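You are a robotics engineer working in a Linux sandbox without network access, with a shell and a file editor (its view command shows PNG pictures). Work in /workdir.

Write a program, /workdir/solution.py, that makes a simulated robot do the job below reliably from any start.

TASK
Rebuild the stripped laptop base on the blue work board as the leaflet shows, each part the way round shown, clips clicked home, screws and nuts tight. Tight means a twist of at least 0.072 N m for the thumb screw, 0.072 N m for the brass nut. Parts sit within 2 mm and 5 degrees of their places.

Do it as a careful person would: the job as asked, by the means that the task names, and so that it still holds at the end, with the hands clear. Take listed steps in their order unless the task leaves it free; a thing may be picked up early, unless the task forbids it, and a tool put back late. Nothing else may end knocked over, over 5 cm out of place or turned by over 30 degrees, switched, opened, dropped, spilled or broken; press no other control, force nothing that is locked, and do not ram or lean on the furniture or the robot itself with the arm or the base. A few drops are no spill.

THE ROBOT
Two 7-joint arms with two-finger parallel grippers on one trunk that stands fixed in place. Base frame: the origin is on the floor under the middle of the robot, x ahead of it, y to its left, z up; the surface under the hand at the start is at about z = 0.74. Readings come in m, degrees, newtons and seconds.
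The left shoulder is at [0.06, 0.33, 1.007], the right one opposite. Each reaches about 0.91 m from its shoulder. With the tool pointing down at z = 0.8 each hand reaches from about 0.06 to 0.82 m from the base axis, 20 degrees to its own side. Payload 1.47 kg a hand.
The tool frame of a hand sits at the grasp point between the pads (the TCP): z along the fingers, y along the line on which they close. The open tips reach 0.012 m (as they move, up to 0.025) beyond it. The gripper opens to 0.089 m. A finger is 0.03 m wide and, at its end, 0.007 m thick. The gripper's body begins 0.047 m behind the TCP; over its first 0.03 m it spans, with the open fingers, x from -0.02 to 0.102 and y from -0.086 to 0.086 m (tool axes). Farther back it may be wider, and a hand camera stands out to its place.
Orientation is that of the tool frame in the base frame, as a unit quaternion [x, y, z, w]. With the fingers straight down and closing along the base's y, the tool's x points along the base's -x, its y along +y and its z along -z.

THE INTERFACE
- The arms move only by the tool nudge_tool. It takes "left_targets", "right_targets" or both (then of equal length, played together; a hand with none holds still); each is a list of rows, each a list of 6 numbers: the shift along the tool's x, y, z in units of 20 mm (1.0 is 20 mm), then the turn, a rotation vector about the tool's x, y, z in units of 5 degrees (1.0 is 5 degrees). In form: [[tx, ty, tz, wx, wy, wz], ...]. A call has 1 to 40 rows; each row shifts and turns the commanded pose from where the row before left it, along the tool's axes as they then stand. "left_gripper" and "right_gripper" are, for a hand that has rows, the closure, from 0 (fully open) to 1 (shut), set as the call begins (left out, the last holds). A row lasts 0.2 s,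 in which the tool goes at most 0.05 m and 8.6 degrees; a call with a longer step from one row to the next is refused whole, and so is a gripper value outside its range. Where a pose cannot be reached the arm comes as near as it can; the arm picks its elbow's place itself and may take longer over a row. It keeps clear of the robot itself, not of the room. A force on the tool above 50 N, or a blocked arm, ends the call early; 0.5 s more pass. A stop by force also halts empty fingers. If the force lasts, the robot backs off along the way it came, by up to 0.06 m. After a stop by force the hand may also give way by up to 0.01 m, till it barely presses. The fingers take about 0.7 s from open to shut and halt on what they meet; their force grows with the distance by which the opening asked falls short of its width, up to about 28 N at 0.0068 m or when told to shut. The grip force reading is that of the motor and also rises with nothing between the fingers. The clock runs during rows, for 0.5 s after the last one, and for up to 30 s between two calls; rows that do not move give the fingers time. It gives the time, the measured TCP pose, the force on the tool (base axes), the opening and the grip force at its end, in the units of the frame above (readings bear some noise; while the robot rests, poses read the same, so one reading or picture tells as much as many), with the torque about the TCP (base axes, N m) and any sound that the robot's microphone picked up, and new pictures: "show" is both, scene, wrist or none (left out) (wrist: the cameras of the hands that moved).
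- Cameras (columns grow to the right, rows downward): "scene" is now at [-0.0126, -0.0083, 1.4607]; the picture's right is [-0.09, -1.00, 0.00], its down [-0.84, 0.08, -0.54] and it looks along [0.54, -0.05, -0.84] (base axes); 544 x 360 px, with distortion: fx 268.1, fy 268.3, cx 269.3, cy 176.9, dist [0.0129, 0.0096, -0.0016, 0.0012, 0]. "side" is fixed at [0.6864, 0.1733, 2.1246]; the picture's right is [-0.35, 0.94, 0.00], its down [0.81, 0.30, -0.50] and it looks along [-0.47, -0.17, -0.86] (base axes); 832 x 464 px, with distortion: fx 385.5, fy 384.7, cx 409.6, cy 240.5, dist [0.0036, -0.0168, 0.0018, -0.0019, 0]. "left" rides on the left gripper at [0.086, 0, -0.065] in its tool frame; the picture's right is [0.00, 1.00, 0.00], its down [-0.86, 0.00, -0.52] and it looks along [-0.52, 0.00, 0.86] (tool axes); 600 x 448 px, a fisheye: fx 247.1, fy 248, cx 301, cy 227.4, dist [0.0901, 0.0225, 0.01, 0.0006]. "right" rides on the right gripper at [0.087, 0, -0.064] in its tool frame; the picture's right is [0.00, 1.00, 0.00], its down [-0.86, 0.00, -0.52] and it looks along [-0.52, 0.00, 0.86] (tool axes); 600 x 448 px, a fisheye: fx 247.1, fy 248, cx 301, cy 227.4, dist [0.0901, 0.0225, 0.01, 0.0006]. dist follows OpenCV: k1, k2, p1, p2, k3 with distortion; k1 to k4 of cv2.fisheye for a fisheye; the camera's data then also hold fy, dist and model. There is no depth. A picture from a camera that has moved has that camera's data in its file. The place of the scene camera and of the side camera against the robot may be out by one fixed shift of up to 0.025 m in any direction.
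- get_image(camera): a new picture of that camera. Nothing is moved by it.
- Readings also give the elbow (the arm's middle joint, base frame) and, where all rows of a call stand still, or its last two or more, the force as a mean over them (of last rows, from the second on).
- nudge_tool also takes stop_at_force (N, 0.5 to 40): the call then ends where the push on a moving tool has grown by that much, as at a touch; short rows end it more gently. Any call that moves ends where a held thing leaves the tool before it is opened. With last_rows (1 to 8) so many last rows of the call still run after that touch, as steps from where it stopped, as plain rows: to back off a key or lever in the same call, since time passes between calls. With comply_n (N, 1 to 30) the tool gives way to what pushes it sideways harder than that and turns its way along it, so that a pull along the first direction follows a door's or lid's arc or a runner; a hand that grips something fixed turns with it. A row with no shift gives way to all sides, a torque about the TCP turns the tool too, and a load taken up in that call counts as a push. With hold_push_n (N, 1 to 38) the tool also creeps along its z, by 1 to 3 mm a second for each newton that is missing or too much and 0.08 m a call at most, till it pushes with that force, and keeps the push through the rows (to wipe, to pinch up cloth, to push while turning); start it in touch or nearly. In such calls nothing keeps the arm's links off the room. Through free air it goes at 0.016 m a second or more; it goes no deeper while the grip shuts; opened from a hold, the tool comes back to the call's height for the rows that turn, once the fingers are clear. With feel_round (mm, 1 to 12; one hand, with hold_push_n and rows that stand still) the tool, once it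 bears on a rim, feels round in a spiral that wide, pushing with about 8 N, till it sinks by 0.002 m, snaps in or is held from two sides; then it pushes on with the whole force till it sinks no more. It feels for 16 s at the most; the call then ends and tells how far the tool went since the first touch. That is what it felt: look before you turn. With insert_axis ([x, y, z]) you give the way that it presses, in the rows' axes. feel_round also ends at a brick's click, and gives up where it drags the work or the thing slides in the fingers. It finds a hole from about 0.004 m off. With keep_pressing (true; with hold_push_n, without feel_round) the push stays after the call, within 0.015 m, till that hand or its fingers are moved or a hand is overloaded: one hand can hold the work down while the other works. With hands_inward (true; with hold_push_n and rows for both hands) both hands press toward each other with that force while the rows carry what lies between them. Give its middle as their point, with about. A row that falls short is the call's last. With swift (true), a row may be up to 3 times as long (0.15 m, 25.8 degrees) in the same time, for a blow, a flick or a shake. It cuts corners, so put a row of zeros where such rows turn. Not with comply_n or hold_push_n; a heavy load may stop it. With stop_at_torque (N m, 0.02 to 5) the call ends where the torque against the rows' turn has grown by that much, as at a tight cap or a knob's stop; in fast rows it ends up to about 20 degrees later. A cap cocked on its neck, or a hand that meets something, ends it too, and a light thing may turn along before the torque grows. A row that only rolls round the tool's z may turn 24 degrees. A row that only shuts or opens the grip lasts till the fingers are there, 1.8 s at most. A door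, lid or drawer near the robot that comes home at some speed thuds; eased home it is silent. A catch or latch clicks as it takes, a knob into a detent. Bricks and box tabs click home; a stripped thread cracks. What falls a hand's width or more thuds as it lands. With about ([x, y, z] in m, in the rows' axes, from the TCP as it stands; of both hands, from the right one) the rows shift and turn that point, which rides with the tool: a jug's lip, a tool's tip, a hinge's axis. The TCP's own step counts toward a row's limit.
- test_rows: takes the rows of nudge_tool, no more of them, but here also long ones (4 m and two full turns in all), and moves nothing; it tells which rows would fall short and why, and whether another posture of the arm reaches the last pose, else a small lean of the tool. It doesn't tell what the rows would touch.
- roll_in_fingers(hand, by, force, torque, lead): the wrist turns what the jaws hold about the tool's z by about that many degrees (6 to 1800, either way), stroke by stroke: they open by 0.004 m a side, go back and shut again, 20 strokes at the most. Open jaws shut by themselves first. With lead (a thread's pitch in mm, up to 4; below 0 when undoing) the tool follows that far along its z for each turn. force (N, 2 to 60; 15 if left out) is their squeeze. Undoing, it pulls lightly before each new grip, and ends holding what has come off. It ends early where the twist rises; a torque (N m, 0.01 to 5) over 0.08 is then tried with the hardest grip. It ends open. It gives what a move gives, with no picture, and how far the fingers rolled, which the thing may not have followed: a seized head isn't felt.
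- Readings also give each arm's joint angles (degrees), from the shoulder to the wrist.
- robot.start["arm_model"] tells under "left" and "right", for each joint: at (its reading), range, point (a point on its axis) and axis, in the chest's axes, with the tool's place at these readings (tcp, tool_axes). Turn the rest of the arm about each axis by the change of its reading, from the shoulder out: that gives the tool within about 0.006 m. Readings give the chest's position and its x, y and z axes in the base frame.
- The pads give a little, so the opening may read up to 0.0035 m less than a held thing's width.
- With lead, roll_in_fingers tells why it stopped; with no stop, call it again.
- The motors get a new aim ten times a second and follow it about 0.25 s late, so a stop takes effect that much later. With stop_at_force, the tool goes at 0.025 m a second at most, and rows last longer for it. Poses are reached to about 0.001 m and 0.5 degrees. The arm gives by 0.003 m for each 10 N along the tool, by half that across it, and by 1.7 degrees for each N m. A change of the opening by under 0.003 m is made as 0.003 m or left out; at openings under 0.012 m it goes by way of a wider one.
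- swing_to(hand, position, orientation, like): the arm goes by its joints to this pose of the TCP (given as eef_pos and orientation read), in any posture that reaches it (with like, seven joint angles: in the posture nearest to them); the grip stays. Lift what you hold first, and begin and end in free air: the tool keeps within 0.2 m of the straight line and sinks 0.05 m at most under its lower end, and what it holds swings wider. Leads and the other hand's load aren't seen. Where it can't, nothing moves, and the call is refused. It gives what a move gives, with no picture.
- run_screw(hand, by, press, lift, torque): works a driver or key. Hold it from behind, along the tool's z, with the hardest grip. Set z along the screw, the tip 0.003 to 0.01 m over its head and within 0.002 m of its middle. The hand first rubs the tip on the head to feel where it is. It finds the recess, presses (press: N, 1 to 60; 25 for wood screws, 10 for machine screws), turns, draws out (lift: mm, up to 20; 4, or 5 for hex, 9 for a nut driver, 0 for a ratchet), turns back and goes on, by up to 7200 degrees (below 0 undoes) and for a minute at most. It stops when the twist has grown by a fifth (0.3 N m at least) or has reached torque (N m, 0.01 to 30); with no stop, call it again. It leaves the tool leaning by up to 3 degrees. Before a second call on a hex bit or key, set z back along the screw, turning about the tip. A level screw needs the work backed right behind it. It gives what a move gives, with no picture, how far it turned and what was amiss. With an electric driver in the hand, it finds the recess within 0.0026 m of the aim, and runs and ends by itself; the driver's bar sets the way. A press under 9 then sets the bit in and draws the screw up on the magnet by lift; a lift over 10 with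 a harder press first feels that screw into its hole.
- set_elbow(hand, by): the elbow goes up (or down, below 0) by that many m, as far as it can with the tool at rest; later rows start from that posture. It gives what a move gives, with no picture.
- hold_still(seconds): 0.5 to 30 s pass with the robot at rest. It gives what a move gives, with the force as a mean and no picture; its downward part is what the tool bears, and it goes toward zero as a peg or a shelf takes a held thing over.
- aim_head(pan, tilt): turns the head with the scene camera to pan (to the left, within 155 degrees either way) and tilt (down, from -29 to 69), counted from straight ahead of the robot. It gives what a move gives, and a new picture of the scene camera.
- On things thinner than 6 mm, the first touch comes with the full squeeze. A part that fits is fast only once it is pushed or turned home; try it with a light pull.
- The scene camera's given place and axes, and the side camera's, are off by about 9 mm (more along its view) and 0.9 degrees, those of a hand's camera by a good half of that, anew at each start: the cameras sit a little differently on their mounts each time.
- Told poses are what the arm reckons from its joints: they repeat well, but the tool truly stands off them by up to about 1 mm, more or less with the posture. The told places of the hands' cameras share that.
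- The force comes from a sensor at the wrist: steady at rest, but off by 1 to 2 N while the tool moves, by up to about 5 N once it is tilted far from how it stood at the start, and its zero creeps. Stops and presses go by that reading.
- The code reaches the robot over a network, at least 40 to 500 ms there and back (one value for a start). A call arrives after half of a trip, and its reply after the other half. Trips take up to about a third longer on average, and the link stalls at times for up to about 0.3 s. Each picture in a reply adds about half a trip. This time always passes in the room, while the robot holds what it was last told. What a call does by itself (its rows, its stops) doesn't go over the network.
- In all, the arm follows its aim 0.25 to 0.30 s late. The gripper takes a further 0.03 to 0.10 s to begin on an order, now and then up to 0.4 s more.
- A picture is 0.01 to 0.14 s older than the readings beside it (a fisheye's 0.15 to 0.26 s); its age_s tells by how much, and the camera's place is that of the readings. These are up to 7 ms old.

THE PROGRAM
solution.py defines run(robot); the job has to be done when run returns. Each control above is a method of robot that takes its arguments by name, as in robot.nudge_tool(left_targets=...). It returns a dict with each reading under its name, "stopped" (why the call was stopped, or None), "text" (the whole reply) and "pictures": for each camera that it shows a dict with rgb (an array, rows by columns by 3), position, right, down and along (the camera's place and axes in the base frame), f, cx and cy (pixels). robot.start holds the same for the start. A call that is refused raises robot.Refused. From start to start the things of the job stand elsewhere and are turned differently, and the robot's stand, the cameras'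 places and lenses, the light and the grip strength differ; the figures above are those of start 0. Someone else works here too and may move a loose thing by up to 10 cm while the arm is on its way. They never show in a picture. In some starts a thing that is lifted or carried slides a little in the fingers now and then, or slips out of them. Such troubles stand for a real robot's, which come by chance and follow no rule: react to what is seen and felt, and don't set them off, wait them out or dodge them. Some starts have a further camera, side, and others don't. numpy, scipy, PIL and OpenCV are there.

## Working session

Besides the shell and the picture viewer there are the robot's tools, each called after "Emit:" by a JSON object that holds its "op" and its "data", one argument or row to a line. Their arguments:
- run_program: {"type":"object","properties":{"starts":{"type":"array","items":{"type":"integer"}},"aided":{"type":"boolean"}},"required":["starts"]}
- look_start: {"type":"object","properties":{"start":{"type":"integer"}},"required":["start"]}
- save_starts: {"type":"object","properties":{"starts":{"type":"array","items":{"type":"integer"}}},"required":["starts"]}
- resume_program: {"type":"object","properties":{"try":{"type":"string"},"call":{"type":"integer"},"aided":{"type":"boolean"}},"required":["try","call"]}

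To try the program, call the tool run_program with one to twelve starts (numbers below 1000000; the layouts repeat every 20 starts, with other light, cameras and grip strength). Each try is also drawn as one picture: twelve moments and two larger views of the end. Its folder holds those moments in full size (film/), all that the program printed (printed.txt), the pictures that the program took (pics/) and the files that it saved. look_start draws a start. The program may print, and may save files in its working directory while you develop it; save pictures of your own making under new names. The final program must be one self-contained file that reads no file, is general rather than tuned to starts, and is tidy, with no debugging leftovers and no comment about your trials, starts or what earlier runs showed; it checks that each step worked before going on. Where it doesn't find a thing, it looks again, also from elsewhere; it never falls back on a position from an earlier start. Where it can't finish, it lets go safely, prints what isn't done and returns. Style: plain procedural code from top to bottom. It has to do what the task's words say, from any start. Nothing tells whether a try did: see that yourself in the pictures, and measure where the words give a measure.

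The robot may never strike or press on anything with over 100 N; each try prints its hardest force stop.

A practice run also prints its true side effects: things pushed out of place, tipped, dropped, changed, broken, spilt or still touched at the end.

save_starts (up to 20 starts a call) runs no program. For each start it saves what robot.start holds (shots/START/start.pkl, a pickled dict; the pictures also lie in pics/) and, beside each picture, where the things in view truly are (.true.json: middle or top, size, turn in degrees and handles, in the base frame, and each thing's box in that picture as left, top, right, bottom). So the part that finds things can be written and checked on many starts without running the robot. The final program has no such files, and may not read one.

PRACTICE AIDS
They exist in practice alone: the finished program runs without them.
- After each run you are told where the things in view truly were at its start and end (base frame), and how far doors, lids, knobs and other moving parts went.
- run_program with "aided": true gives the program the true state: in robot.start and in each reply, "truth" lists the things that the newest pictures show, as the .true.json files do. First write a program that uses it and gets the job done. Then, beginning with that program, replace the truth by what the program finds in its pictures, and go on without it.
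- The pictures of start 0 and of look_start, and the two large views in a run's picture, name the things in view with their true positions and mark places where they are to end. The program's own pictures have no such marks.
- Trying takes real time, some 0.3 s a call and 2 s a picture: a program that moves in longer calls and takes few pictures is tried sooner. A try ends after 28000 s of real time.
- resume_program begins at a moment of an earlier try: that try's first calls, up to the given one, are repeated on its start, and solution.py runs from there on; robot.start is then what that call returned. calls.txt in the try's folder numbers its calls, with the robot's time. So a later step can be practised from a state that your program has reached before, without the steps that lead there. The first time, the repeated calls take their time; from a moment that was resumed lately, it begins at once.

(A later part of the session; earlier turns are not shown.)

```bash
cd /workdir/dev; cat p1_geom.py p2_models.py
```

```text
"""Rebuilds the stripped laptop base, part by part, in the order of the leaflet."""
import itertools
import math

import cv2
import numpy as np
from scipy.optimize import least_squares
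from scipy.spatial.transform import Rotation

# Lengths are in mm and angles in degrees; metres appear only in the talk with the robot.
# A pose is a 4 x 4 matrix. A part's own frame has its origin under the part's middle and
# the axes that the laptop base has when the part is fitted: x to the back, y to the left.


# ---------------------------------------------------------------- poses and cameras

def shift(x=0.0, y=0.0, z=0.0):
    pose = np.eye(4)
    pose[:3, 3] = x, y, z
    return pose


def spin(vector):
    pose = np.eye(4)
    pose[:3, :3] = Rotation.from_rotvec(vector, degrees=True).as_matrix()
    return pose


def turn(axis, angle):
    return spin(np.eye(3)["xyz".index(axis)] * angle)


def inverse(pose):
    return np.linalg.inv(pose)


def carry(pose, points):
    return np.asarray(points, float) @ pose[:3, :3].T + pose[:3, 3]


def unit(vectors):
    return vectors / (np.linalg.norm(vectors, axis=-1, keepdims=True) + 1e-12)


def rotation_of(pose):
    return Rotation.from_matrix(pose[:3, :3]).as_rotvec(degrees=True)


def yaw_of(pose):
    return math.degrees(math.atan2(pose[1, 0] - pose[0, 1], pose[0, 0] + pose[1, 1]))


def tilt_of(pose):
    return math.degrees(math.acos(np.clip(pose[2, 2], -1, 1)))


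def close(first, second, distance, angle):
    off = inverse(first) @ second
    return np.linalg.norm(off[:3, 3]) <= distance and np.linalg.norm(rotation_of(off)) <= angle


def frame(origin, z, x):
    """A pose with its z along a direction and its x as near as can be to another."""
    pose = shift(*origin)
    y = unit(np.cross(z, x))
    pose[:3, :3] = np.array([np.cross(y, unit(z)), y, unit(z)]).T
    return pose


def wrap(angle, period=360.0):
    return (angle + period / 2) % period - period / 2


def project(view, points):
    """Pixels at which a view shows points that are given in the robot's frame."""
    q = (np.asarray(points, float) - view["pose"][:3, 3]) @ view["pose"][:3, :3]
    k = view["dist"]
    if view["model"] == "fisheye":
        radius = np.hypot(q[..., 0], q[..., 1]) + 1e-9
        angle = np.arctan2(radius, q[..., 2])
        a2 = angle * angle
        scale = angle * (1 + a2 * (k[0] + a2 * (k[1] + a2 * (k[2] + a2 * k[3])))) / radius
    else:
        depth = np.maximum(q[..., 2], 1e-3)
        r2 = np.minimum((q[..., 0] ** 2 + q[..., 1] ** 2) / depth ** 2, 4.0)
        scale = (1 + r2 * (k[0] + r2 * k[1])) / depth
    return np.stack([q[..., 0] * scale * view["f"] + view["cx"], q[..., 1] * scale * view["fy"] + view["cy"]], -1)


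def sample(image, pixels):
    pixels = pixels.astype(np.float32)
    return cv2.remap(image, pixels[..., 0], pixels[..., 1], cv2.INTER_LINEAR, borderMode=cv2.BORDER_REPLICATE)


# ---------------------------------------------------------------- shapes of the things

def prism(ring, z0, z1, top, side=None, place=np.eye(4)):
    """A convex solid: an anticlockwise outline raised from z0 to z1. With z0 == z1 it is a print."""
    ring = np.array(ring, float)
    count = len(ring)
    along = unit(np.roll(ring, -1, 0) - ring)
    normals = np.r_[np.c_[along[:, 1], -along[:, 0], np.zeros(count)], [[0, 0, 1], [0, 0, -1]]]
    printed = z0 == z1
    upper = carry(place, np.c_[ring, np.full(count, z1 + 0.02 * printed)])
    lower = carry(place, np.c_[ring, np.full(count, z0)])
    normals = normals @ place[:3, :3].T
    edges = []
    for i in range(count):
        j = (i + 1) % count
        edges.append((upper[i], upper[j], normals[-2], normals[-2] if printed else normals[i], True))
        if not printed:
            edges.append((lower[i], lower[j], normals[-1], normals[i], True))
            edges.append((lower[j], upper[j], normals[i], normals[j], normals[i] @ normals[j] < 0.6))
    corners = np.r_[upper, lower]
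    middle = (corners.min(0) + corners.max(0)) / 2
    return {"normals": normals, "limits": np.sum(normals * np.r_[upper, upper[:1], lower[:1]], 1),
            "colours": [side or top] * count + [top, side or top], "edges": edges, "corners": corners,
            "middle": middle, "radius": np.linalg.norm(corners - middle, axis=1).max(), "printed": printed}


def arc(x, y, radius, first, last, count):
    angles = np.radians(np.linspace(first, last, count))
    return list(zip(x + radius * np.cos(angles), y + radius * np.sin(angles)))


def box(x0, x1, y0, y1, z0, z1, top, side=None, corner=0.0):
    ring = [(x1, y1), (x0, y1), (x0, y0), (x1, y0)]
    if corner:
        inset = [(x1 - corner, y1 - corner), (x0 + corner, y1 - corner), (x0 + corner, y0 + corner), (x1 - corner, y0 + corner)]
        ring = [p for i, (x, y) in enumerate(inset) for p in arc(x, y, corner, 90 * i, 90 * i + 90, 4)]
    return prism(ring, z0, z1, top, side)


def disc(x, y, radius, z0, z1, top, side=None, place=np.eye(4)):
    count = 24 if radius > 3 else 12
    return prism(arc(x, y, radius * (1 + 3.3 / count ** 2), 0, 360 - 360 / count, count), z0, z1, top, side, place)


def oval(half_length, radius, z, colour):
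    return prism(arc(0, half_length - radius, radius, 0, 180, 9) + arc(0, radius - half_length, radius, 180, 360, 9), z, z, colour)


def pipe(points, z, radius, colour):
    solids = []
    for (x0, y0), (x1, y1) in zip(points, points[1:]):
        place = shift(x0, y0, z) @ turn("z", math.degrees(math.atan2(y1 - y0, x1 - x0))) @ turn("y", 90)
        solids.append(disc(0, 0, radius, -0.4, math.hypot(x1 - x0, y1 - y0) + 0.4, colour, place=place))
    return solids


def guides(x0, x1, y0, y1, z0, z1, leg, colour):
    """Four angles round the corners of a rectangle."""
    solids = []
    for x, inward_x in ((x0, 1), (x1, -1)):
        for y, inward_y in ((y0, 1), (y1, -1)):
            for length_x, length_y in ((leg, 0), (0, leg)):
                solids.append(box(*sorted([x - 2 * inward_x, x + length_x * inward_x]),
                                  *sorted([y - 2 * inward_y, y + length_y * inward_y]), z0, z1, colour))
    return solids


SHAPES = {
    "base": [
        box(-105, 105, -150, 150, -3, 0, "shell"),
        box(55, 97, -62, 130, 0, 0, "panel"), box(42, 94, -130, -78, 0, 0, "panel"),
        box(-76, 38, -145, 34.5, 0, 0, "panel"), box(-68, 22, 47, 113.5, 0, 0, "panel"),
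        box(-57, 13, 98, 104, 0, 1.6, "black"), box(-57, 13, 56, 62, 0, 1.6, "black"),
        box(17.5, 20.5, 65, 95, 0, 5.5, "any"), box(28, 42, 80, 90, 0, 4.4, "plastic"),
        box(-55, 5, 141, 145.5, 0, 4.4, "plastic"), box(27, 45.7, 128.2, 149, 0, 4.3, "any"),
        *[disc(x, y, 4, 0, 4.4, "plastic") for x, y in ((35, 98), (35, 72), (1, 128), (-51, 128))],
        *[disc(x, y, 3.4, 0, 7, "plastic") for x, y in ((28, -138), (6, -20), (-46, -20), (-54, -100), (-8, -92))],
        *[disc(x, y, 4.9, 0, 7, "plastic") for x, y in ((28, 22), (-64, -138))],
        *[disc(x, y, 2, 0, 13, "any") for x, y in ((28, 22), (-64, -138))],
        *[disc(-90, y, 2.2, 0, 9, "any") for y in (130, 70, -70, -130)],
        *[box(x - 4.4, x + 4.4, y - 4.4, y + 4.4, 0, 7, "brass", "plastic", 1.5) for x, y in ((28, -66), (-64, 22))],
        *guides(52, 100, -66.5, 134.5, 0, 6.8, 16, "plastic"), *guides(39.7, 96.3, -132.3, -75.7, 0, 5.2, 10, "plastic"),
        *guides(-61.4, 17.4, 52.6, 107.4, 0, 5.5, 10, "plastic"),
        *[box(x0, x1, y, y + 2.7, 0, 11.4, "shell") for x0, x1, y in ((48.5, 105, 147.3), (-105, -64, 147.3), (0, 105, -150), (-105, -47, -150))],
        box(102.3, 105, -150, -67, 0, 11.4, "shell"), box(95, 105, 140, 150, 0, 14.3, "shell"), box(95, 105, -150, -145, 0, 14.3, "shell"),
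        *[box(*sorted([x * x0, x * 113.5]), *sorted([y * y0, y * 158.5]), -3, 3.5, "shell")
          for x in (1, -1) for y in (1, -1) for x0, y0 in ((106, 120.5), (75, 151))]],
    "fan": [
        prism(arc(10, 10, 18, 0, 90, 8) + [(-28, 28), (-28, -28), (28, -28)], 0, 10, "casing", "black"),
        disc(-1, 1, 16.7, 10, 10, "black"),
        box(-39, -28, -8, 8, 0, 3, "cream")],
    "speaker": [
        box(-8, 8, -24, 24, 0, 13, "black", corner=2),
        box(-6, 6, 24, 35, 0, 4.5, "blue"), box(-6, 6, -35, -24, 0, 4.5, "blue"),
        disc(0, 29.7, 2.3, 4.5, 4.5, "hole"), disc(0, -29.7, 2.3, 4.5, 4.5, "hole"),
        oval(15.4, 5.6, 13.2, "trim"), oval(12.9, 3.9, 13.21, "black")],
    "drive": [
        box(-39, 39, -27, 27, 0, 8, "white", "black", corner=2),
        box(23, 33, -22, 22, 8, 8, "blue"),
        box(35, 39, -13, 13, 8, 8, "gold")],
    "switch card": [
        box(-8, 8, -18, 18, 0, 2, "orange", corner=2),
        box(-7, 7, -7, 7, 2, 9, "steel"),
        disc(0, 0, 4, 9, 9, "black"),
        disc(0, 13, 1.75, 2, 2, "hole"), disc(0, -13, 1.75, 2, 2, "hole")],
    "port card": [
        box(-32, 32, -11, 11, 0, 1.6, "red", corner=2),
        box(3, 17, -3, 11, 1.6, 8.6, "steel"), box(-17, -3, -3, 11, 1.6, 8.6, "steel"),
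        disc(26, -6, 1.8, 1.6, 1.6, "hole"), disc(-26, -6, 1.8, 1.6, 1.6, "hole")],
    "jack": [
        box(-7, 7, -8, 8, 0, 13, "black"),
        box(-7, 7, 2.2, 8, 13, 13, "orange"),
        box(-5, -1, -7.8, -4.4, 13, 13, "red"),
        disc(0, 6.5, 4.6, 8, 8, "orange", place=turn("z", 180) @ turn("x", 90)),
        disc(0, 6.5, 2.6, 8.01, 8.01, "hole", place=turn("z", 180) @ turn("x", 90))],
    "mainboard": [
        box(-54, 54, -88, 88, 0, 1.6, "green", corner=3),
        *[disc(x, y, 5.2, 1.6, 1.6, "ring") for x, y in ((46, 80), (-46, 80), (46, -8), (-46, -80))],
        box(13, 35, 8, 68, 1.6, 4.6, "bed"), box(-39, -17, 8, 68, 1.6, 4.6, "bed"),
        box(39.8, 43.6, 11, 65, 1.6, 5.1, "cream"), box(-12.4, -8.6, 11, 65, 1.6, 5.1, "cream"),
        box(-10, 30, -54, -14, 1.6, 4.8, "cream"),
        box(-44.5, -23.5, -38, -14, 1.6, 4.6, "bed"),
        disc(-32, -59, 10, 1.6, 3.6, "bed"), box(-38, -26, -61, -57, 3.6, 3.6, "gold"),
        box(35.4, 44, -48.6, -19.6, 1.6, 8.6, "plastic"),
        box(7, 15, -88, -74, 1.6, 7.6, "steel"), box(-10, 5, -88, -74, 1.6, 8.6, "steel"), box(-28, -13, -88, -74, 1.6, 13.6, "steel"),
        *[disc(10, y, 3, 1.6, 8, "brass") for y in (-6, -62)], *[disc(10, y, 1.4, 8, 13, "steel") for y in (-6, -62)],
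        *guides(8.7, 39.3, 3.7, 72.3, 1.6, 6.6, 7, "steel"), *guides(-43.3, -12.7, 3.7, 72.3, 1.6, 6.6, 7, "steel"),
        *guides(-47.8, -20.2, -41.3, -10.7, 1.6, 6.5, 6, "steel")],
    "screw": [
        disc(0, 0, 5.8, 1, 10, "knurl"), disc(0, 0, 4, 0, 1, "knurl"), disc(0, 0, 1.4, -5, 0, "knurl")],
    "processor": [
        prism([(17.5, 17.5), (-11.5, 17.5), (-17.5, 11.5), (-17.5, -17.5), (17.5, -17.5)], 0, 1.5, "green"),
        prism([(-6.5, 17.5), (-11.5, 17.5), (-17.5, 11.5), (-17.5, 6.5)], 1.5, 1.5, "gold"),
        box(-11, 12.6, -12.6, 11, 1.5, 2.7, "white", corner=1.5)],
    "heat sink": [
        box(-16.7, 16.7, -19.7, 19.7, 0, 2, "copper", corner=1),
        box(-6, 6, 19.7, 34, 0, 1.6, "steel"), box(-6, 6, -34, -19.7, 0, 1.6, "steel"),
        disc(0, 28, 1.9, 1.6, 1.6, "hole"), disc(0, -28, 1.9, 1.6, 1.6, "hole"),
        box(51, 100, -52.3, -42, -17, 1.5, "fins"),
        *pipe([(-13, 0), (16, 0), (28, -2.5), (35, -9), (38, -19), (39, -33), (43, -43), (54, -47), (100, -47)], 4.8, 2.9, "copper")],
    "nut": [
        disc(0, 0, 6.3, 0, 10, "brass", "dull brass"),
        disc(0, 0, 1.7, 10, 10, "hole"), disc(0, 0, 1.7, 0, 0, "hole", place=turn("x", 180))],
    "memory": [
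        box(-15, 15, -34, 34, 0, 3, "green"),
        box(11, 15, -31.5, 9, 3, 3, "gold"), box(11, 15, 13, 32, 3, 3, "gold"),
        *[box(-12.4, 6.5, y - 6.5, y + 6.5, 3, 4.2, "black") for y in (-24, -8, 8, 24)]],
    "cell": [disc(0, 0, 10, 0, 3.2, "white", "steel")],
    "radio card": [
        box(-13.5, 13.5, -15, 15, 0, 1.4, "blue"),
        box(9.5, 13.5, -13.5, 13.5, 1.4, 1.4, "any"),
        box(-10, 7, -12, 12, 1.4, 2.9, "white")],
    "battery": [
        box(-24, 24, -100, 100, 0, 18, "black", corner=1),
        box(-18.1, 18.1, -22, 78.3, 18, 18, "white"), box(-18.1, 18.1, 78.3, 92.2, 18, 18, "red"),
        box(-24, -17, -76, -54, 18, 18, "gold")],
    "board": [box(-198, 138, -430, 440, -11, -3, "board")],
    "pad": [box(-11, 11, -13, 13, 0, 17, "pink")],
    "sticker": [box(-6.5, 6.5, -45, 45, 0, 0.1, "cream")],
    "foam": [
        box(-11, 11, -45, 45, 0, 9, "pink"),
        disc(0, 25, 1.7, 9, 9, "hole"), disc(0, -25, 1.7, 9, 9, "hole")],
}


# The ways in which a thing can lie, if there are more than one.
LIES = {
    "speaker": [np.eye(4), turn("y", 25), turn("y", 90)],
    "jack": [np.eye(4), turn("y", 90), turn("y", -90), turn("x", 90), turn("x", -90), turn("y", 180)],
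    "nut": [np.eye(4), turn("y", 90)],
    "screw": [turn("y", 90)],
    "heat sink": [np.eye(4), spin([-4, -9, 0])],
}

ROUND = ("screw", "nut", "cell")

# The turn about its own upright axis after which a thing looks the same again, if less than a full turn.
PERIODS = {"switch card": 180, "foam": 180, "sticker": 180}

# Turns after which a thing looks much the same, so that they have to be tried out.
QUARTERS = [turn("z", angle) for angle in (90, 180, 270)]
LOOKALIKES = {
    "fan": QUARTERS, "processor": QUARTERS, "radio card": QUARTERS, "switch card": [], "cell": [],
    "heat sink": [spin([8, 0, 0]), spin([-8, 0, 0]), spin([0, 8, 0]), spin([0, -8, 0])],
    "speaker": [turn("y", angle) for angle in (25, -25, 90, -90, 180)],
    "jack": [spin(vector) for vector in Rotation.create_group("O").as_rotvec(degrees=True)],
    "screw": [turn("z", angle) @ turn("y", 90) for angle in range(0, 360, 30)] + [np.eye(4), turn("y", 180)],
    "nut": [turn("z", angle) @ turn("y", 90) for angle in range(0, 180, 30)] + [np.eye(4)],
}


def corners_of(solids, pose=np.eye(4)):
    return carry(pose, np.concatenate([solid["corners"] for solid in solids]))


def middle_of(name, pose):
    return carry(pose, SHAPES[name][0]["middle"])
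```

```bash
cd /workdir/dev; cat p2b_colour.py p2c_tones.py p3_fit.py p4_robot.py
```

```text
# ---------------------------------------------------------------- colours

# Usual brightness, blueness and greenness of each material, then the spread of each.
COLOURS = {
    "any": (0.00, 0.10, 0.00, 0.90, 0.70, 0.30),
    "hole": (-0.80, 0.10, 0.00, 0.55, 0.70, 0.18),
    "shell": (-0.85, 0.05, -0.01, 0.38, 0.07, 0.03),
    "panel": (0.39, 0.05, 0.02, 0.14, 0.04, 0.02),
    "plastic": (-0.22, 0.09, 0.01, 0.38, 0.05, 0.03),
    "casing": (0.39, 0.11, 0.03, 0.12, 0.05, 0.02),
    "black": (-0.75, 0.20, 0.00, 0.33, 0.13, 0.03),
    "bed": (-0.50, 0.16, 0.02, 0.25, 0.06, 0.06),
    "cream": (0.35, 0.00, 0.05, 0.25, 0.13, 0.04),
    "blue": (0.03, 0.96, 0.06, 0.23, 0.14, 0.04),
    "trim": (0.20, 0.12, 0.01, 0.30, 0.05, 0.02),
    "steel": (0.20, 0.10, 0.02, 0.42, 0.15, 0.06),
    "knurl": (0.08, 0.17, 0.01, 0.36, 0.10, 0.02),
    "white": (0.56, 0.17, 0.00, 0.15, 0.04, 0.02),
    "gold": (0.23, -0.38, 0.15, 0.25, 0.18, 0.05),
    "orange": (0.07, -0.72, 0.15, 0.21, 0.17, 0.05),
    "red": (-0.17, -0.59, -0.35, 0.19, 0.21, 0.08),
    "green": (-0.13, 0.28, 0.30, 0.27, 0.09, 0.09),
    "ring": (0.09, -0.16, 0.02, 0.38, 0.27, 0.03),
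    "copper": (0.05, -0.59, -0.03, 0.29, 0.16, 0.03),
    "fins": (-0.77, -0.33, -0.09, 0.37, 0.36, 0.06),
    "brass": (0.00, -0.45, 0.18, 0.40, 0.18, 0.07),
    "pink": (0.35, -0.06, -0.16, 0.20, 0.05, 0.02),
    "board": (-0.10, 0.73, 0.02, 0.20, 0.06, 0.02),
    "table": (-0.16, 0.11, 0.01, 0.17, 0.06, 0.02),
    "dull brass": (-0.45, -0.20, 0.14, 0.35, 0.30, 0.06),
}
COLOUR_NAMES = list(COLOURS)
COLOUR_TABLE = np.array(list(COLOURS.values()), np.float32)


def tones_of(picture):
    """Brightness, blueness and greenness of each pixel, in light that is evened out by the blue board's colour."""
    small = cv2.resize(picture, None, fx=0.125, fy=0.125, interpolation=cv2.INTER_AREA) + 4
    logs = np.log(small)
    blueness = logs[..., 2] - logs[..., 0]
    board = (blueness > 0.45) & (blueness < 1.2) & (small[..., 1] > 40) & (small[..., 1] > small[..., 0] * 1.2)
    gains = np.ones(3)
    if board.sum() > 20:
        middle = np.median(logs[board], 0)
        board &= np.abs(logs - middle).max(2) < 0.5
        weight = cv2.GaussianBlur(board.astype(np.float32), (0, 0), 7)
        shading = cv2.GaussianBlur((logs - middle).mean(2) * board, (0, 0), 7) / (weight + 0.05)
        gains = np.exp(-cv2.resize(shading, picture.shape[1::-1]))[..., None] * (np.array([75, 115, 165]) / np.exp(middle))
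    red, green, blue = np.log(picture * gains + 10).astype(np.float32).transpose(2, 0, 1)
    return np.dstack([(red + green + blue) / 3 - 4.8, blue - red, green - (red + blue) / 2])


def likeness(tones, colours):
    table = COLOUR_TABLE[colours]
    return 0.1 + 0.9 * np.exp(-0.25 * np.sum(((tones - table[..., :3]) / table[..., 3:]) ** 2, -1))


def density(tones, middle, spread):
    """A bell with long tails: how usual these tones are for a colour."""
    return (1 + np.sum(((tones - middle) / spread) ** 2, -1) / 5) ** -4 / np.prod(spread, -1)


# ---------------------------------------------------------------- fitting a shape to pictures

def cast(solids, eye, targets):
    """First solid face on the line from the eye to each target: its colour, and the share of the way to it."""
    lines = targets - eye
    lengths = np.linalg.norm(lines, axis=1)
    nearest = np.full(len(targets), np.inf)
    colours = np.full(len(targets), COLOUR_NAMES.index("any"))
    for solid in solids:
        to_middle = solid["middle"] - eye
        near = np.flatnonzero(to_middle @ to_middle - (lines @ to_middle / lengths) ** 2 <= solid["radius"] ** 2)
        if len(near) == 0:
            continue
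        rates = lines[near] @ solid["normals"].T
        rates[np.abs(rates) < 1e-9] = 1e-9
        shares = (solid["limits"] - solid["normals"] @ eye) / rates
        entries = np.where(rates < 0, shares, -np.inf)
        faces = entries.argmax(1)
        entry = entries.max(1)
        hit = (entry > 0) & (entry < np.where(rates > 0, shares, np.inf).min(1)) & (entry < nearest[near])
        nearest[near[hit]] = entry[hit]
        colours[near[hit]] = np.array([COLOUR_NAMES.index(c) for c in solid["colours"]])[faces[hit]]
    return colours, nearest


def in_sight(view, points, blockers=()):
    """Which points lie in the usable part of the picture with no finger or other blocker before them."""
    pixels = project(view, points)
    height, width = view["tones"].shape[:2]
    seen = (pixels[:, 0] > 5) & (pixels[:, 0] < width - 6) & (pixels[:, 1] > 5) & (pixels[:, 1] < height - 6)
    if view["model"] == "fisheye":
        seen &= (np.hypot(pixels[:, 0] - width / 2, pixels[:, 1] - height / 2) < 0.49 * width) & (pixels[:, 1] < 0.87 * height)
    for solids, pose in list(view["blockers"]) + list(blockers):
        back = inverse(pose)
        seen &= cast(solids, carry(back, view["pose"][:3, 3]), carry(back, points))[1] > 1
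    return seen


def outline(solids, pose, view, blockers=(), most=450):
    """Points on the edges that the view shows, with each edge's direction and the colours to both sides."""
    eye = carry(inverse(pose), view["pose"][:3, 3])
    start, end, first, second, sharp = (np.array(column) for column in zip(*[e for s in solids for e in s["edges"]]))
    faces_first, faces_second = np.sum((eye - start) * first, 1) > 0, np.sum((eye - start) * second, 1) > 0
    shown = (faces_first != faces_second) | (faces_first & sharp)
    start, end = start[shown], end[shown]
    lengths = np.linalg.norm(end - start, axis=1)
    pixel = np.linalg.norm(start.mean(0) - eye) / view["f"]
    steps = np.arange(0.3 * pixel, lengths.sum(), max(1.2 * pixel, lengths.sum() / (2 * most)))
    index = np.searchsorted(np.cumsum(lengths), steps)
    along = unit(end - start)[index]
    points = end[index] - along * (np.cumsum(lengths)[index] - steps)[:, None]
    distances = np.linalg.norm(points - eye, axis=1)
    aside = unit(np.cross(along, points - eye)) * (distances / view["f"])[:, None]
    colours, shares = cast(solids, eye, np.r_[points - 1.2 * aside, points + 1.2 * aside, points - 0.2 * aside, points + 0.2 * aside])
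    colours, shares = colours.reshape(4, -1), shares.reshape(4, -1)
    keep = (shares[2:].min(0) > 1 - 1.5 / distances) & (colours[0] != colours[1]) & np.all(colours[:2] == colours[2:], 0)
    keep &= in_sight(view, carry(pose, points), blockers)
    return points[keep], along[keep], aside[keep], colours[0, keep], colours[1, keep]


def edge_strengths(solids, pose, view, reach, blockers=()):
    """For each outline point, how much the picture looks like that edge at steps along its normal."""
    points, along, aside, before, after = outline(solids, pose, view, blockers)
    if len(points) < 8:
        return None
    pixels = project(view, carry(pose, points))
    tangents = unit(project(view, carry(pose, points + 0.1 * along)) - pixels)
    normals = np.c_[-tangents[:, 1], tangents[:, 0]]
    normals *= np.sign(np.sum(normals * (project(view, carry(pose, points + aside)) - pixels), 1))[:, None]
    steps = np.arange(-reach - 2, reach + 2.01, 0.5)
    line = pixels[:, None] + normals[:, None] * steps[:, None]
    grey = sum(sample(view["picture"], line + tangents[:, None] * k) for k in (-0.8, 0, 0.8)) / 3
    slopes = np.linalg.norm(grey[:, 5:-3] - grey[:, 3:-5], axis=2)
    tones = sample(view["tones"], line)
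    match = 1.0
    for near, far, colours, beyond in ((tones[:, :-8], tones[:, 8:], before, after), (tones[:, 8:], tones[:, :-8], after, before)):
        match = match * likeness(near, colours[:, None])
        match[beyond == 0] *= 1.05 - 0.6 * likeness(far[beyond == 0], colours[beyond == 0, None])
    return {"points": points, "pixels": pixels, "normals": normals, "steps": steps[4:-4], "slopes": slopes,
            "strengths": slopes / (slopes + 12) * match}


def edge_offsets(edges, expected, reach):
    """The likeliest place of each edge along its normal, to a fraction of a pixel, and its weight."""
    slopes, steps = edges["slopes"], edges["steps"]
    peaks = np.zeros(slopes.shape, bool)
    peaks[:, 1:-1] = (slopes[:, 1:-1] >= slopes[:, :-2]) & (slopes[:, 1:-1] > slopes[:, 2:])
    rated = edges["strengths"] * peaks / (1 + ((steps - expected[:, None]) / reach) ** 4)
    rows, best = np.arange(len(slopes)), np.clip(rated.argmax(1), 1, len(steps) - 2)
    left, middle, right = slopes[rows, best - 1], slopes[rows, best], slopes[rows, best + 1]
    return steps[best] + 0.25 * np.clip((left - right) / np.minimum(left - 2 * middle + right, -1e-6), -1, 1), rated[rows, best]


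def common_offset(edges, reach):
    """The shift of the whole outline in the picture that suits all edges best, as offsets along the normals."""
    grid = np.arange(-reach, reach + 0.1, 0.75)
    shifts = np.array([(u, v) for u in grid for v in grid if math.hypot(u, v) <= reach])
    offsets = edges["normals"] @ shifts.T
    columns = np.clip(np.rint((offsets - edges["steps"][0]) * 2).astype(int), 0, len(edges["steps"]) - 1)
    totals = np.take_along_axis(edges["strengths"], columns, 1).sum(0)
    return offsets[:, np.argmax(totals * (1 - 0.1 * np.sum(shifts ** 2, 1) / reach ** 2))]


def adjust(scene, spreads, reaches, searches=True):
    """Least squares on edges. scene(values) lists (solids, pose, view, blockers); spreads are the values' priors.

    Returns the values and the share of outline points that ended on an edge of the picture."""
    spreads = np.array(spreads, float)
    values, agreement = np.zeros(len(spreads)), 0.0
    for stage, reach in enumerate(reaches):
        found = []
        for number, (solids, pose, view, blockers) in enumerate(scene(values)):
            edges = edge_strengths(solids, pose, view, reach + 1, blockers)
            if edges:
                rough = searches and stage == 0
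                expected = common_offset(edges, reach) if rough else np.zeros(len(edges["points"]))
                offsets, weights = edge_offsets(edges, expected, min(reach, 2.5) if rough else reach)
                found.append((number, edges, offsets, weights))
        if not found:
            return values, 0.0

        def misses(trial):
            placed = scene(trial)
            return np.concatenate([np.sum((project(placed[n][2], carry(placed[n][1], e["points"])) - e["pixels"]) * e["normals"], 1) - o
                                   for n, e, o, _ in found])

        weights = np.concatenate([w for *_, w in found])
        errors = misses(values)
        rates = np.array([(misses(values + 0.01 * step) - errors) / 0.01 for step in np.eye(len(values))]).T
        change = np.zeros(len(values))
        for softness in np.geomspace(reach, max(0.4, reach / 4), 5):
            trust = 2 * weights / (1 + ((errors + rates @ change) / softness) ** 2)
            change = -np.linalg.solve((rates.T * trust) @ rates + np.diag(spreads ** -2), (rates.T * trust) @ errors + values / spreads ** 2)
        values = values + change
        agreement = float(np.mean(np.minimum(weights / 0.15, 1) * np.exp(-(errors + rates @ change) ** 2)))
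    return values, agreement


def fit(solids, pose, views, spreads, reaches=(6, 3, 2, 1.5), axes=np.eye(4), blockers=()):
    """Refines a pose. The spreads limit its shifts along and turns about the given axes, through its middle."""
    corners = np.concatenate([s["corners"] for s in solids])
    pivot = shift(*carry(pose, corners.mean(0)))
    pivot[:3, :3] = axes[:3, :3]
    local = inverse(pivot) @ pose

    def moved(values):
        return pivot @ shift(*values[:3]) @ spin(values[3:]) @ local

    values, agreement = adjust(lambda v: [(solids, moved(v), view, blockers) for view in views], spreads, reaches)
    return moved(values), agreement


# ---------------------------------------------------------------- moving the hands

HANDS = ("left", "right")
DOWN = np.diag([-1.0, 1.0, -1.0, 1.0])
FULL_GAP = 88.8
REACH = 712.0
STILL = [0.0] * 6

world = {}


def ask(control, **arguments):
    reply = getattr(world["robot"], control)(**arguments)
    world["readings"].update(reply)
    world["clicks"] += "snap" in reply["text"] or "click" in reply["text"]
    return reply


def side_of(hand):
    return 1 if hand == "left" else -1


def other_hand(hand):
    return HANDS[1 - HANDS.index(hand)]


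def reading(hand, name):
    return np.array(world["readings"][f"{hand}_{name}"], float)


def tool_pose(hand):
    pose = shift(*1000 * reading(hand, "eef_pos"))
    pose[:3, :3] = Rotation.from_quat(reading(hand, "orientation")).as_matrix()
    return pose


def gap_of(hand):
    return 1000 * float(reading(hand, "finger_gap"))


def tip_length(gap):
    """How far the fingertips reach beyond the tool's point; they swing on an arc as they close."""
    return math.sqrt(54.5 ** 2 - (gap / 2 - 8.5) ** 2) - 29


def fingers(gap, margin=0.0):
    """The two fingers as solids in the tool's frame: pad, backing and link."""
    solids = []
    for half_width, inner, outer, behind, length in ((15, 0, 7, 0, 40), (11, 7, 14, 17, 43), (20, 3, 48, 45, 50)):
        end = tip_length(gap) - behind + margin
        for side in (1, -1):
            y0, y1 = sorted([side * (gap / 2 + inner - margin), side * (gap / 2 + outer + margin)])
            solids.append(box(-half_width - margin, half_width + margin, y0, y1, end - length, end, "black"))
    return solids


def from_shoulder(hand, point):
    """Distance and bearing of a point from a hand's shoulder, seen from above."""
    x, y = np.array(point[:2]) - 1000 * np.array(world["readings"]["arm_model"][hand]["point"][0][:2])
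    return math.hypot(x, y), math.degrees(math.atan2(y, x))


def wrist_angle(hand, pose):
    """The turn of the wrist that a pose needs, from 0 to 360; the wrist cannot pass from one end to the other."""
    return (yaw_of(pose @ DOWN) - from_shoulder(hand, pose[:3, 3])[1]) % 360


def present_wrist_angle(hand):
    joint = reading(hand, "joint angles")[6]
    by_joint = 180 + side_of(hand) * joint
    return by_joint + wrap(wrist_angle(hand, tool_pose(hand)) - by_joint)


def upright(hand, point, wrist):
    """The tool pointing down at a point, with the wrist at the given angle."""
    return shift(*point) @ turn("z", wrist + from_shoulder(hand, point)[1]) @ DOWN


def aim_of(hand):
    """The pose that the motors aim at. Rows count from it, and the tool stands within a millimetre of it."""
    tool = tool_pose(hand)
    aim = world["aims"].get(hand, tool)
    return aim if close(aim, tool, 1.4, 1.5) else tool


def rows_through(hand, stops, stride):
    """Rows that take a hand from where it is through the given poses, turning the way that its wrist allows."""
    poses, wrist, rows = [aim_of(hand)], present_wrist_angle(hand), []
    for stop in stops:
        start = poses[-1]
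        yaws = [yaw_of(pose @ DOWN) for pose in (start, stop)]
        leans = [rotation_of(turn("z", -yaw) @ pose @ DOWN) for yaw, pose in zip(yaws, (start, stop))]
        swing = from_shoulder(hand, stop[:3, 3])[1] - from_shoulder(hand, start[:3, 3])[1]
        twist = wrap(yaws[1] - yaws[0])
        if abs(wrist + twist - swing - 180) > max(192, abs(wrist - 180) + 8):
            twist -= math.copysign(360, wrist + twist - swing - 180)
        wrist += twist - swing
        way = stop[:3, 3] - start[:3, 3]
        count = math.ceil(max(np.linalg.norm(way) / stride, math.hypot(twist, np.linalg.norm(leans[1] - leans[0])) / 8.2, 1))
        for share in np.arange(1, count + 1) / count:
            poses.append(shift(*start[:3, 3] + share * way) @ turn("z", yaws[0] + share * twist)
                         @ spin(leans[0] + share * (leans[1] - leans[0])) @ DOWN)
    for before, after in zip(poses, poses[1:]):
        step = inverse(before) @ after
        rows.append(np.r_[step[:3, 3] / 20, rotation_of(step) / 5].tolist())
    return rows


def closure(gap):
    return float(np.clip(1 - gap / FULL_GAP, 0, 1))


def move(paths, gaps=None, stride=45.0, rest=0, **options):
    """Takes each hand through its list of poses, then rests for some rows. Returns the last reply."""
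    rows = {hand: rows_through(hand, stops, stride) for hand, stops in paths.items()}
    count = max(len(r) for r in rows.values()) + rest
    options.update({f"{hand}_gripper": closure(gap) for hand, gap in (gaps or {}).items()})
    for first in range(0, count, 40):
        reply = ask("nudge_tool", **{f"{hand}_targets": (r + [STILL] * count)[first:min(first + 40, count)] for hand, r in rows.items()}, **options)
        if reply["stopped"]:
            break
    for hand, stops in paths.items():
        off = inverse(stops[-1]) @ tool_pose(hand)
        world["aims"][hand] = stops[-1] @ shift(*off[:3, 3] * [0.25, 0.25, 1 if reply["stopped"] else 0.25]) @ spin(0.25 * rotation_of(off))
    return reply


def set_gap(hand, gap):
    return ask("nudge_tool", **{f"{hand}_targets": [STILL], f"{hand}_gripper": closure(gap)})


def ease_posture(hand, pose):
    """Goes to a pose in free air with the elbow above the line from shoulder to hand."""
    side = side_of(hand)
    like = [-side * from_shoulder(hand, pose[:3, 3])[1], 5, 0, 110, 0, 65, side * (wrist_angle(hand, pose) - 180)]
    ask("swing_to", hand=hand, position=(pose[:3, 3] / 1000).tolist(), orientation=Rotation.from_matrix(pose[:3, :3]).as_quat().tolist(), like=like)
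    world["aims"][hand] = pose
```

```bash
cd /workdir/dev; cat p5_look.py p6_calib.py
```

```text
# ---------------------------------------------------------------- looking for things

def lines_of_sight(view):
    """The direction in which each pixel looks, in the camera's axes."""
    angles = np.radians(np.arange(0, 88 if view["model"] == "fisheye" else 60, 0.25))
    ahead = np.c_[np.sin(angles), 0 * angles, np.cos(angles)]
    radii = (project({**view, "pose": np.eye(4)}, ahead)[:, 0] - view["cx"]) / view["f"]
    rows, columns = np.indices(view["picture"].shape[:2])
    x, y = (columns - view["cx"]) / view["f"], (rows - view["cy"]) / view["fy"]
    radius = np.hypot(x, y) + 1e-9
    angle = np.interp(radius, radii, angles)
    return np.dstack([x / radius * np.sin(angle), y / radius * np.sin(angle), np.cos(angle)]).astype(np.float32)


def colour_density(tones, colours):
    table = COLOUR_TABLE[colours]
    return density(tones, table[..., :3], table[..., 3:])


def ground_density(tones):
    """How usual each pixel's tones are for bare board or table, going by the pixels round it."""
    coarse = cv2.medianBlur(np.clip(tones[::4, ::4] * 64 + 128.5, 0, 255).astype(np.uint8), 13)
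    coarse = (coarse.astype(np.float32) - 128) / 64
    grounds = [COLOUR_NAMES.index(c) for c in ("board", "table")]
    likes = [np.clip(2.5 * likeness(coarse, c) - 0.5, 0, 1).astype(np.float32) for c in grounds]
    total = np.ones(tones.shape[:2], np.float32)
    for ground, like in zip(grounds, likes):
        weight = cv2.GaussianBlur(like, (0, 0), 1.5)
        local = cv2.GaussianBlur(coarse * like[..., None], (0, 0), 1.5) / (weight[..., None] + 1e-6)
        local, weight, other = (cv2.resize(image, tones.shape[1::-1]) for image in (local, weight, 1 - np.maximum(*likes)))
        lit = density(tones, local, np.float32([0.08, 0.05, 0.03]))
        shaded = density(tones, local - np.float32([0.2, 0, 0]), np.float32([0.16, 0.06, 0.03]))
        total += np.minimum(4 * weight, 1) * (0.7 * lit + 0.2 * shaded) + 0.4 * other * colour_density(tones, ground)
    return total


def make_view(camera, picture):
    view = {key: picture[key] for key in ("f", "fy", "cx", "cy", "dist", "model")}
    view.update(camera=camera, pose=shift(*1000 * np.array(picture["position"])), blockers=[], picture=picture["rgb"].astype(np.float32))
    view["pose"][:3, :3] = np.array([picture["right"], picture["down"], picture["along"]]).T
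    view["tones"] = tones_of(view["picture"])
    if camera in HANDS:
        view["tool"] = tool_pose(camera)
        view["pose"] = view["tool"] @ world["mounts"].setdefault(camera, inverse(view["tool"]) @ view["pose"])
        view["blockers"] = [(fingers(gap_of(camera), 0.6), view["tool"])]
    if camera not in world["rays"]:
        world["rays"][camera] = lines_of_sight(view)
    return view


def look(camera):
    return make_view(camera, ask("get_image", camera=camera)["pictures"][camera])


def covered(solids, pose, view, step=1):
    """The rows and columns of the pixels that a shape covers, and its colours there."""
    height, width = view["tones"].shape[:2]
    pixels = project(view, corners_of(solids, pose))
    margin = 2 + 0.1 * np.ptp(pixels, axis=0).max()
    low, high = np.maximum(pixels.min(0) - margin, 0).astype(int), np.minimum(pixels.max(0) + margin, [width, height]).astype(int)
    rows, columns = (grid.ravel() for grid in np.mgrid[low[1]:max(high[1], low[1]):step, low[0]:max(high[0], low[0]):step])
    camera = inverse(pose) @ view["pose"]
    colours, shares = cast(solids, camera[:3, 3], carry(camera, world["rays"][view["camera"]][rows, columns]))
    hit = np.isfinite(shares)
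    return rows[hit], columns[hit], colours[hit]


def usual_of(view):
    """For each pixel, how well it is explained without a further thing; 0 where the view shows nothing of use."""
    if "usual" not in view:
        view["usual"] = ground_density(view["tones"])
        rays = world["rays"][view["camera"]][::4, ::4]
        seen = in_sight(view, carry(view["pose"], 400 * rays.reshape(-1, 3))).reshape(rays.shape[:2])
        view["usual"] *= cv2.resize(seen.astype(np.uint8), view["usual"].shape[::-1], interpolation=cv2.INTER_NEAREST)
    return view["usual"]


def explain(name, pose, views, sure=30.0):
    """Marks a known thing in the views, so that it is not taken for another."""
    for view in views:
        usual = usual_of(view)
        rows, columns, colours = covered(SHAPES[name], pose, view, 2 if name in ("base", "mainboard") else 1)
        for colour in np.unique(colours):
            mask = np.zeros(usual.shape, np.uint8)
            mask[rows[colours == colour], columns[colours == colour]] = 1
            mask = (cv2.dilate(mask, np.ones((5, 5))) > 0) & (usual > 0)
            usual[mask] = np.maximum(usual[mask], 2 * colour_density(view["tones"][mask], colour) + sure)


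def evidence(view, rows, columns, colours):
    """How much better these pixels suit the given colours than what is expected there anyway."""
    usual = usual_of(view)[rows, columns]
    return np.clip(np.log((colour_density(view["tones"][rows, columns], colours) + 0.3) / (usual + 1e-3)), -3, 3) * (usual > 0)


def pixels_at(view, points):
    height, width = view["tones"].shape[:2]
    pixels = np.rint(project(view, points)).astype(int)
    return np.clip(pixels[..., 1], 0, height - 1), np.clip(pixels[..., 0], 0, width - 1)


def stencil(name, lie):
    """A lying thing seen from above: points with their colours and weights. Those round its rim weigh against it."""
    solids = SHAPES[name]
    corners = corners_of(solids, lie)
    lie = shift(*-middle_of(name, lie)[:2], -corners[:, 2].min()) @ lie
    low, high = corners_of(solids, lie).min(0), corners_of(solids, lie).max(0)
    step = math.sqrt(np.prod(high[:2] - low[:2]) / {"heat sink": 500, "base": 400}.get(name, 40 + 1.2 * max(high - low)))
    x, y = np.meshgrid(*[np.arange(-2.5 * step, h - l + 3 * step, step) + l for l, h in zip(low[:2], high[:2])])
    floor, eye = np.c_[x.ravel(), y.ravel(), 0 * x.ravel()], np.array([0, 0, 5000.0])
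    colours, shares = cast(solids, carry(inverse(lie), eye), carry(inverse(lie), floor))
    inside = np.isfinite(shares)
    away = cv2.distanceTransform((~inside).reshape(x.shape).astype(np.uint8), cv2.DIST_L2, 3).ravel()
    rim = (away > 1.5) & (away < 2.5) if step < 3 else (away > 0) & (away < 1.5)
    floor[:, 2] = np.where(inside, 5000 * (1 - shares), high[2] / 2)
    counts = np.bincount(colours[inside])
    weights = counts[colours[inside]] ** -0.4
    return {"lie": lie, "points": np.r_[floor[inside], floor[rim]], "size": np.sort(high[:2] - low[:2]),
            "colours": np.r_[colours[inside], np.full(rim.sum(), counts.argmax())],
            "weights": np.r_[weights / weights.sum(), np.full(rim.sum(), -1 / rim.sum())]}


def rate_places(pattern, places, view, level):
    """How well a stencil suits a view at each place, given as x, y and yaw."""
    cos, sin = np.cos(np.radians(places[:, 2:])), np.sin(np.radians(places[:, 2:]))
    x, y, z = pattern["points"].T
    points = np.stack([places[:, :1] + cos * x - sin * y, places[:, 1:2] + sin * x + cos * y, level + z + 0 * cos], -1)
    marks = evidence(view, *pixels_at(view, points), pattern["colours"])
    return np.where(pattern["weights"] < 0, np.maximum(marks, 0), marks) @ pattern["weights"]


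def view_costs(views, points):
    """For each view and point, a figure that is low where the point is seen from near and from above."""
    costs = []
    for view in views:
        lines = view["pose"][:3, 3] - points
        seen = usual_of(view)[pixels_at(view, points)] > 0
        for dx, dy in ((15, 15), (15, -15), (-15, 15), (-15, -15)):
            seen = seen * (1 - 0.2 * (usual_of(view)[pixels_at(view, points + [dx, dy, 0])] == 0))
        costs.append(np.sum(lines ** 2, 1) / np.maximum(lines[:, 2], 1) / (seen + 1e-6))
    return np.array(costs)


def candidates(name, views, centre, extent, level, count, variety=2):
    """The likeliest rough poses of a thing that lies at about this level, within an extent of the centre.

    For each way of lying it gives up to count poses, and up to variety of them at any one spot."""
    poses = []
    for lie in LIES.get(name, [np.eye(4)]):
        pattern = stencil(name, lie)
        step = min(max(2.5, pattern["size"][0] / 5), 6 if name == "heat sink" else 30)
        steps = np.array([step, step, min(30, math.degrees(2.2 * step / pattern["size"][1]))])
        x, y = np.meshgrid(*[np.arange(-e, e + step / 2, step) + c for c, e in zip(centre, extent)])
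        points = np.c_[x.ravel(), y.ravel(), np.full(x.size, level + 5)]
        costs = view_costs(views, points)
        found, chosen = [], []
        for number, view in enumerate(views):
            mine = points[(costs.argmin(0) == number) & (costs.min(0) < 1e4)]
            spots = mine[:, None] + np.array([(u, v, 0) for u in (-1, 0, 1) for v in (-1, 0, 1)]) * step * 1.2
            marks = np.max([evidence(view, *pixels_at(view, spots), c) for c in set(pattern["colours"])], 0)
            mine = mine[np.mean(marks > 0.4, 1) > 0.4]
            places = np.array([(*point[:2], yaw) for point in mine for yaw in np.arange(0, 360, steps[2])]).reshape(-1, 3)
            if len(places):
                ratings = np.concatenate([rate_places(pattern, places[i:i + 2000], view, level) for i in range(0, len(places), 2000)])
                found += [(ratings[i], places[i], view) for i in np.argsort(-ratings)[:1000] if ratings[i] > -0.3]
        for _, place, view in sorted(found, key=lambda item: -item[0]):
            near = [other for other in chosen if math.dist(other[:2], place[:2]) < 5 + 0.55 * pattern["size"][1]]
            if len(chosen) < count and len(near) < variety and all(abs(wrap(other[2] - place[2], PERIODS.get(name, 360))) > 55 for other in near):
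                chosen.append(place)
                for share in 0.5 ** np.arange(1, math.log2(step) + 1):
                    trials = place + share * steps * (np.indices((5, 5, 3)).reshape(3, -1).T - [2, 2, 1])
                    place = trials[rate_places(pattern, trials, view, level).argmax()]
                poses.append(shift(*place[:2], level) @ turn("z", place[2]) @ pattern["lie"])
    return poses


def best_views(name, pose, views, count):
    costs = view_costs(views, middle_of(name, pose)[None])[:, 0]
    return [views[i] for i in np.argsort(costs)[:count] if costs[i] < 2.2 * costs.min()]


def suitability(name, pose, views):
    """How well the colours of the views suit a thing at this pose, less how far its main colour spills over its rim."""
    step = 3 if name in ("base", "mainboard", "battery") else 1
    marks, spills = [], []
    for view in views:
        rows, columns, colours = covered(SHAPES[name], pose, view, step)
        seen = usual_of(view)[rows, columns] > 0
        if seen.sum() > 15:
            mask = np.ones(view["usual"].shape, np.uint8)
            mask[rows, columns] = 0
            away = cv2.distanceTransform(mask, cv2.DIST_L2, 3)
            marks.append(evidence(view, rows[seen], columns[seen], colours[seen]))
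            spills.append(evidence(view, *np.nonzero((away > 1.5 + step) & (away < 4 + step)), np.bincount(colours).argmax()))
    return float(np.concatenate(marks).mean() - np.maximum(np.concatenate(spills), 0).mean()) if marks else -3.0


def sighting_of(name, pose, views):
    """Fits a thing to the views, from a rough pose, and rates the result."""
    eye = views[0]["pose"][:3, 3] - middle_of(name, pose)
    if len(views) > 1:
        lifts = [shift(*eye * rise / eye[2]) @ pose for rise in (0, -8, -4, 4, 8, 14)]
        pose = max(lifts, key=lambda lifted: suitability(name, lifted, views[1:]))
    reach = max(3.5, 2.5 * views[0]["f"] / np.linalg.norm(eye))
    pose, agreement = fit(SHAPES[name], pose, views, [3, 3, 3, 6, 6, 6] if len(views) > 1 else [3, 3, 1, 3, 3, 6], (reach, reach, 2.5, 1.5))
    return {"name": name, "pose": pose, "rating": suitability(name, pose, views) + 4 * agreement}


def find(name, views, centre, extent, level, count=4, variety=2):
    """Sightings of a thing, the best first."""
    poses = candidates(name, views, centre, extent, level, count, variety)
    return sorted((sighting_of(name, pose, best_views(name, pose, views, 3)) for pose in poses), key=rating_of, reverse=True)


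def rating_of(sighting):
    return sighting["rating"]


def agreement_with(name, pose, view):
    return fit(SHAPES[name], pose, [view], [0.3] * 6, (1.5,))[1]


def laid_flat(name, pose):
    """The pose, turned about the thing's middle till the thing lies level."""
    up = pose[2, :3] * ([1, 1, 0] if name in ROUND and abs(pose[2, 2]) < 0.7 else np.abs(pose[2, :3]) == np.abs(pose[2, :3]).max())
    axis, middle = np.cross(pose[:3, :3] @ unit(up), [0, 0, 1]), middle_of(name, pose)
    return shift(*middle) @ spin(unit(axis) * math.degrees(math.asin(np.linalg.norm(axis)))) @ shift(*-middle) @ pose


def examine(thing, views):
    """The best sighting of a thing at about its last known place, with all the poses that look alike tried out."""
    name, known = thing["name"], thing["pose"]
    poses = [known] + candidates(name, views[:1], middle_of(name, known)[:2], (14, 14), corners_of(SHAPES[name], known)[:, 2].min(), 2)
    best = max((sighting_of(name, pose, views) for pose in poses), key=rating_of)
    centre = shift(*SHAPES[name][0]["middle"])
    start = shift(*middle_of(name, best["pose"])) if name in ROUND else best["pose"] @ centre
    others = [sighting_of(name, start @ change @ inverse(centre), views) for change in LOOKALIKES.get(name, [turn("z", 180)])]
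    best = max([best] + others, key=rating_of)
    pose, agreement = fit(SHAPES[name], laid_flat(name, best["pose"]), views, [2, 2, 2 if len(views) > 1 else 0.5, 0.1, 0.1, 4], (3, 2, 1.5))
    level = {"name": name, "pose": pose, "rating": suitability(name, pose, views) + 4 * agreement}
    note("examined", name, len(views), best["rating"], best["pose"], "level", level["rating"], level["pose"], sorted([round(o["rating"], 1) for o in others])[-3:])
    if level["rating"] > best["rating"] - 0.3:
        best = level
    if name in ROUND:
        best["pose"] = frame(best["pose"][:3, 3], best["pose"][:3, 2], known[:3, 0] + 0.01 * known[:3, 1])
    return best


# ---------------------------------------------------------------- calibrating the hand cameras

def remounted(view, mount):
    return {**view, "pose": view["tool"] @ mount}


def solve_mount(views, base):
    """How a hand's camera really sits, and where the base lies, from views of the base at several wrist angles."""
    solids, mount, spreads = SHAPES["base"], world["mounts"][views[0]["camera"]], np.array([8, 8, 8, 1, 1, 1, 20, 20, 0.05, 0.1, 0.1, 5])
    marks = np.array([(60, 0, 0), (-60, 0, 0), (0, -120, 0), (0, 60, 0)])

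    def changed(values):
        return mount @ shift(*values[:3]) @ spin(values[3:6]), base @ shift(*values[6:9]) @ spin(values[9:])

    def misses(values):
        trial, pose = changed(values)
        gaps = [carry(view["tool"] @ trial @ from_camera, marks) - carry(pose, marks) for view, from_camera in seen]
        return np.r_[np.ravel(gaps), values / spreads]

    def scene(values):
        trial, pose = changed(values)
        return [(solids, pose, remounted(view, trial), ()) for view in views]

    for _ in range(2):
        seen = []
        for view in (remounted(view, mount) for view in views):
            guesses = [base] + candidates("base", [view], base[:2, 3], (30, 30), base[2, 3] - 3, 1)
            pose, agreement = max((fit(solids, guess, [view], [8, 8, 8, 1.5, 1.5, 2], (16, 8, 4, 2, 1.5)) for guess in guesses), key=lambda f: f[1])
            if agreement > 0.45:
                seen.append((view, inverse(view["pose"]) @ pose))
        mount, base = changed(least_squares(misses, np.zeros(12), loss="soft_l1", f_scale=0.5).x)
    values, agreement = adjust(scene, [3, 3, 3, 1, 1, 1, 3, 3, 0.01, 0.05, 0.05, 1], (3, 2, 1.5), False)
    return (*changed(values), agreement * len(seen) / len(views))
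```

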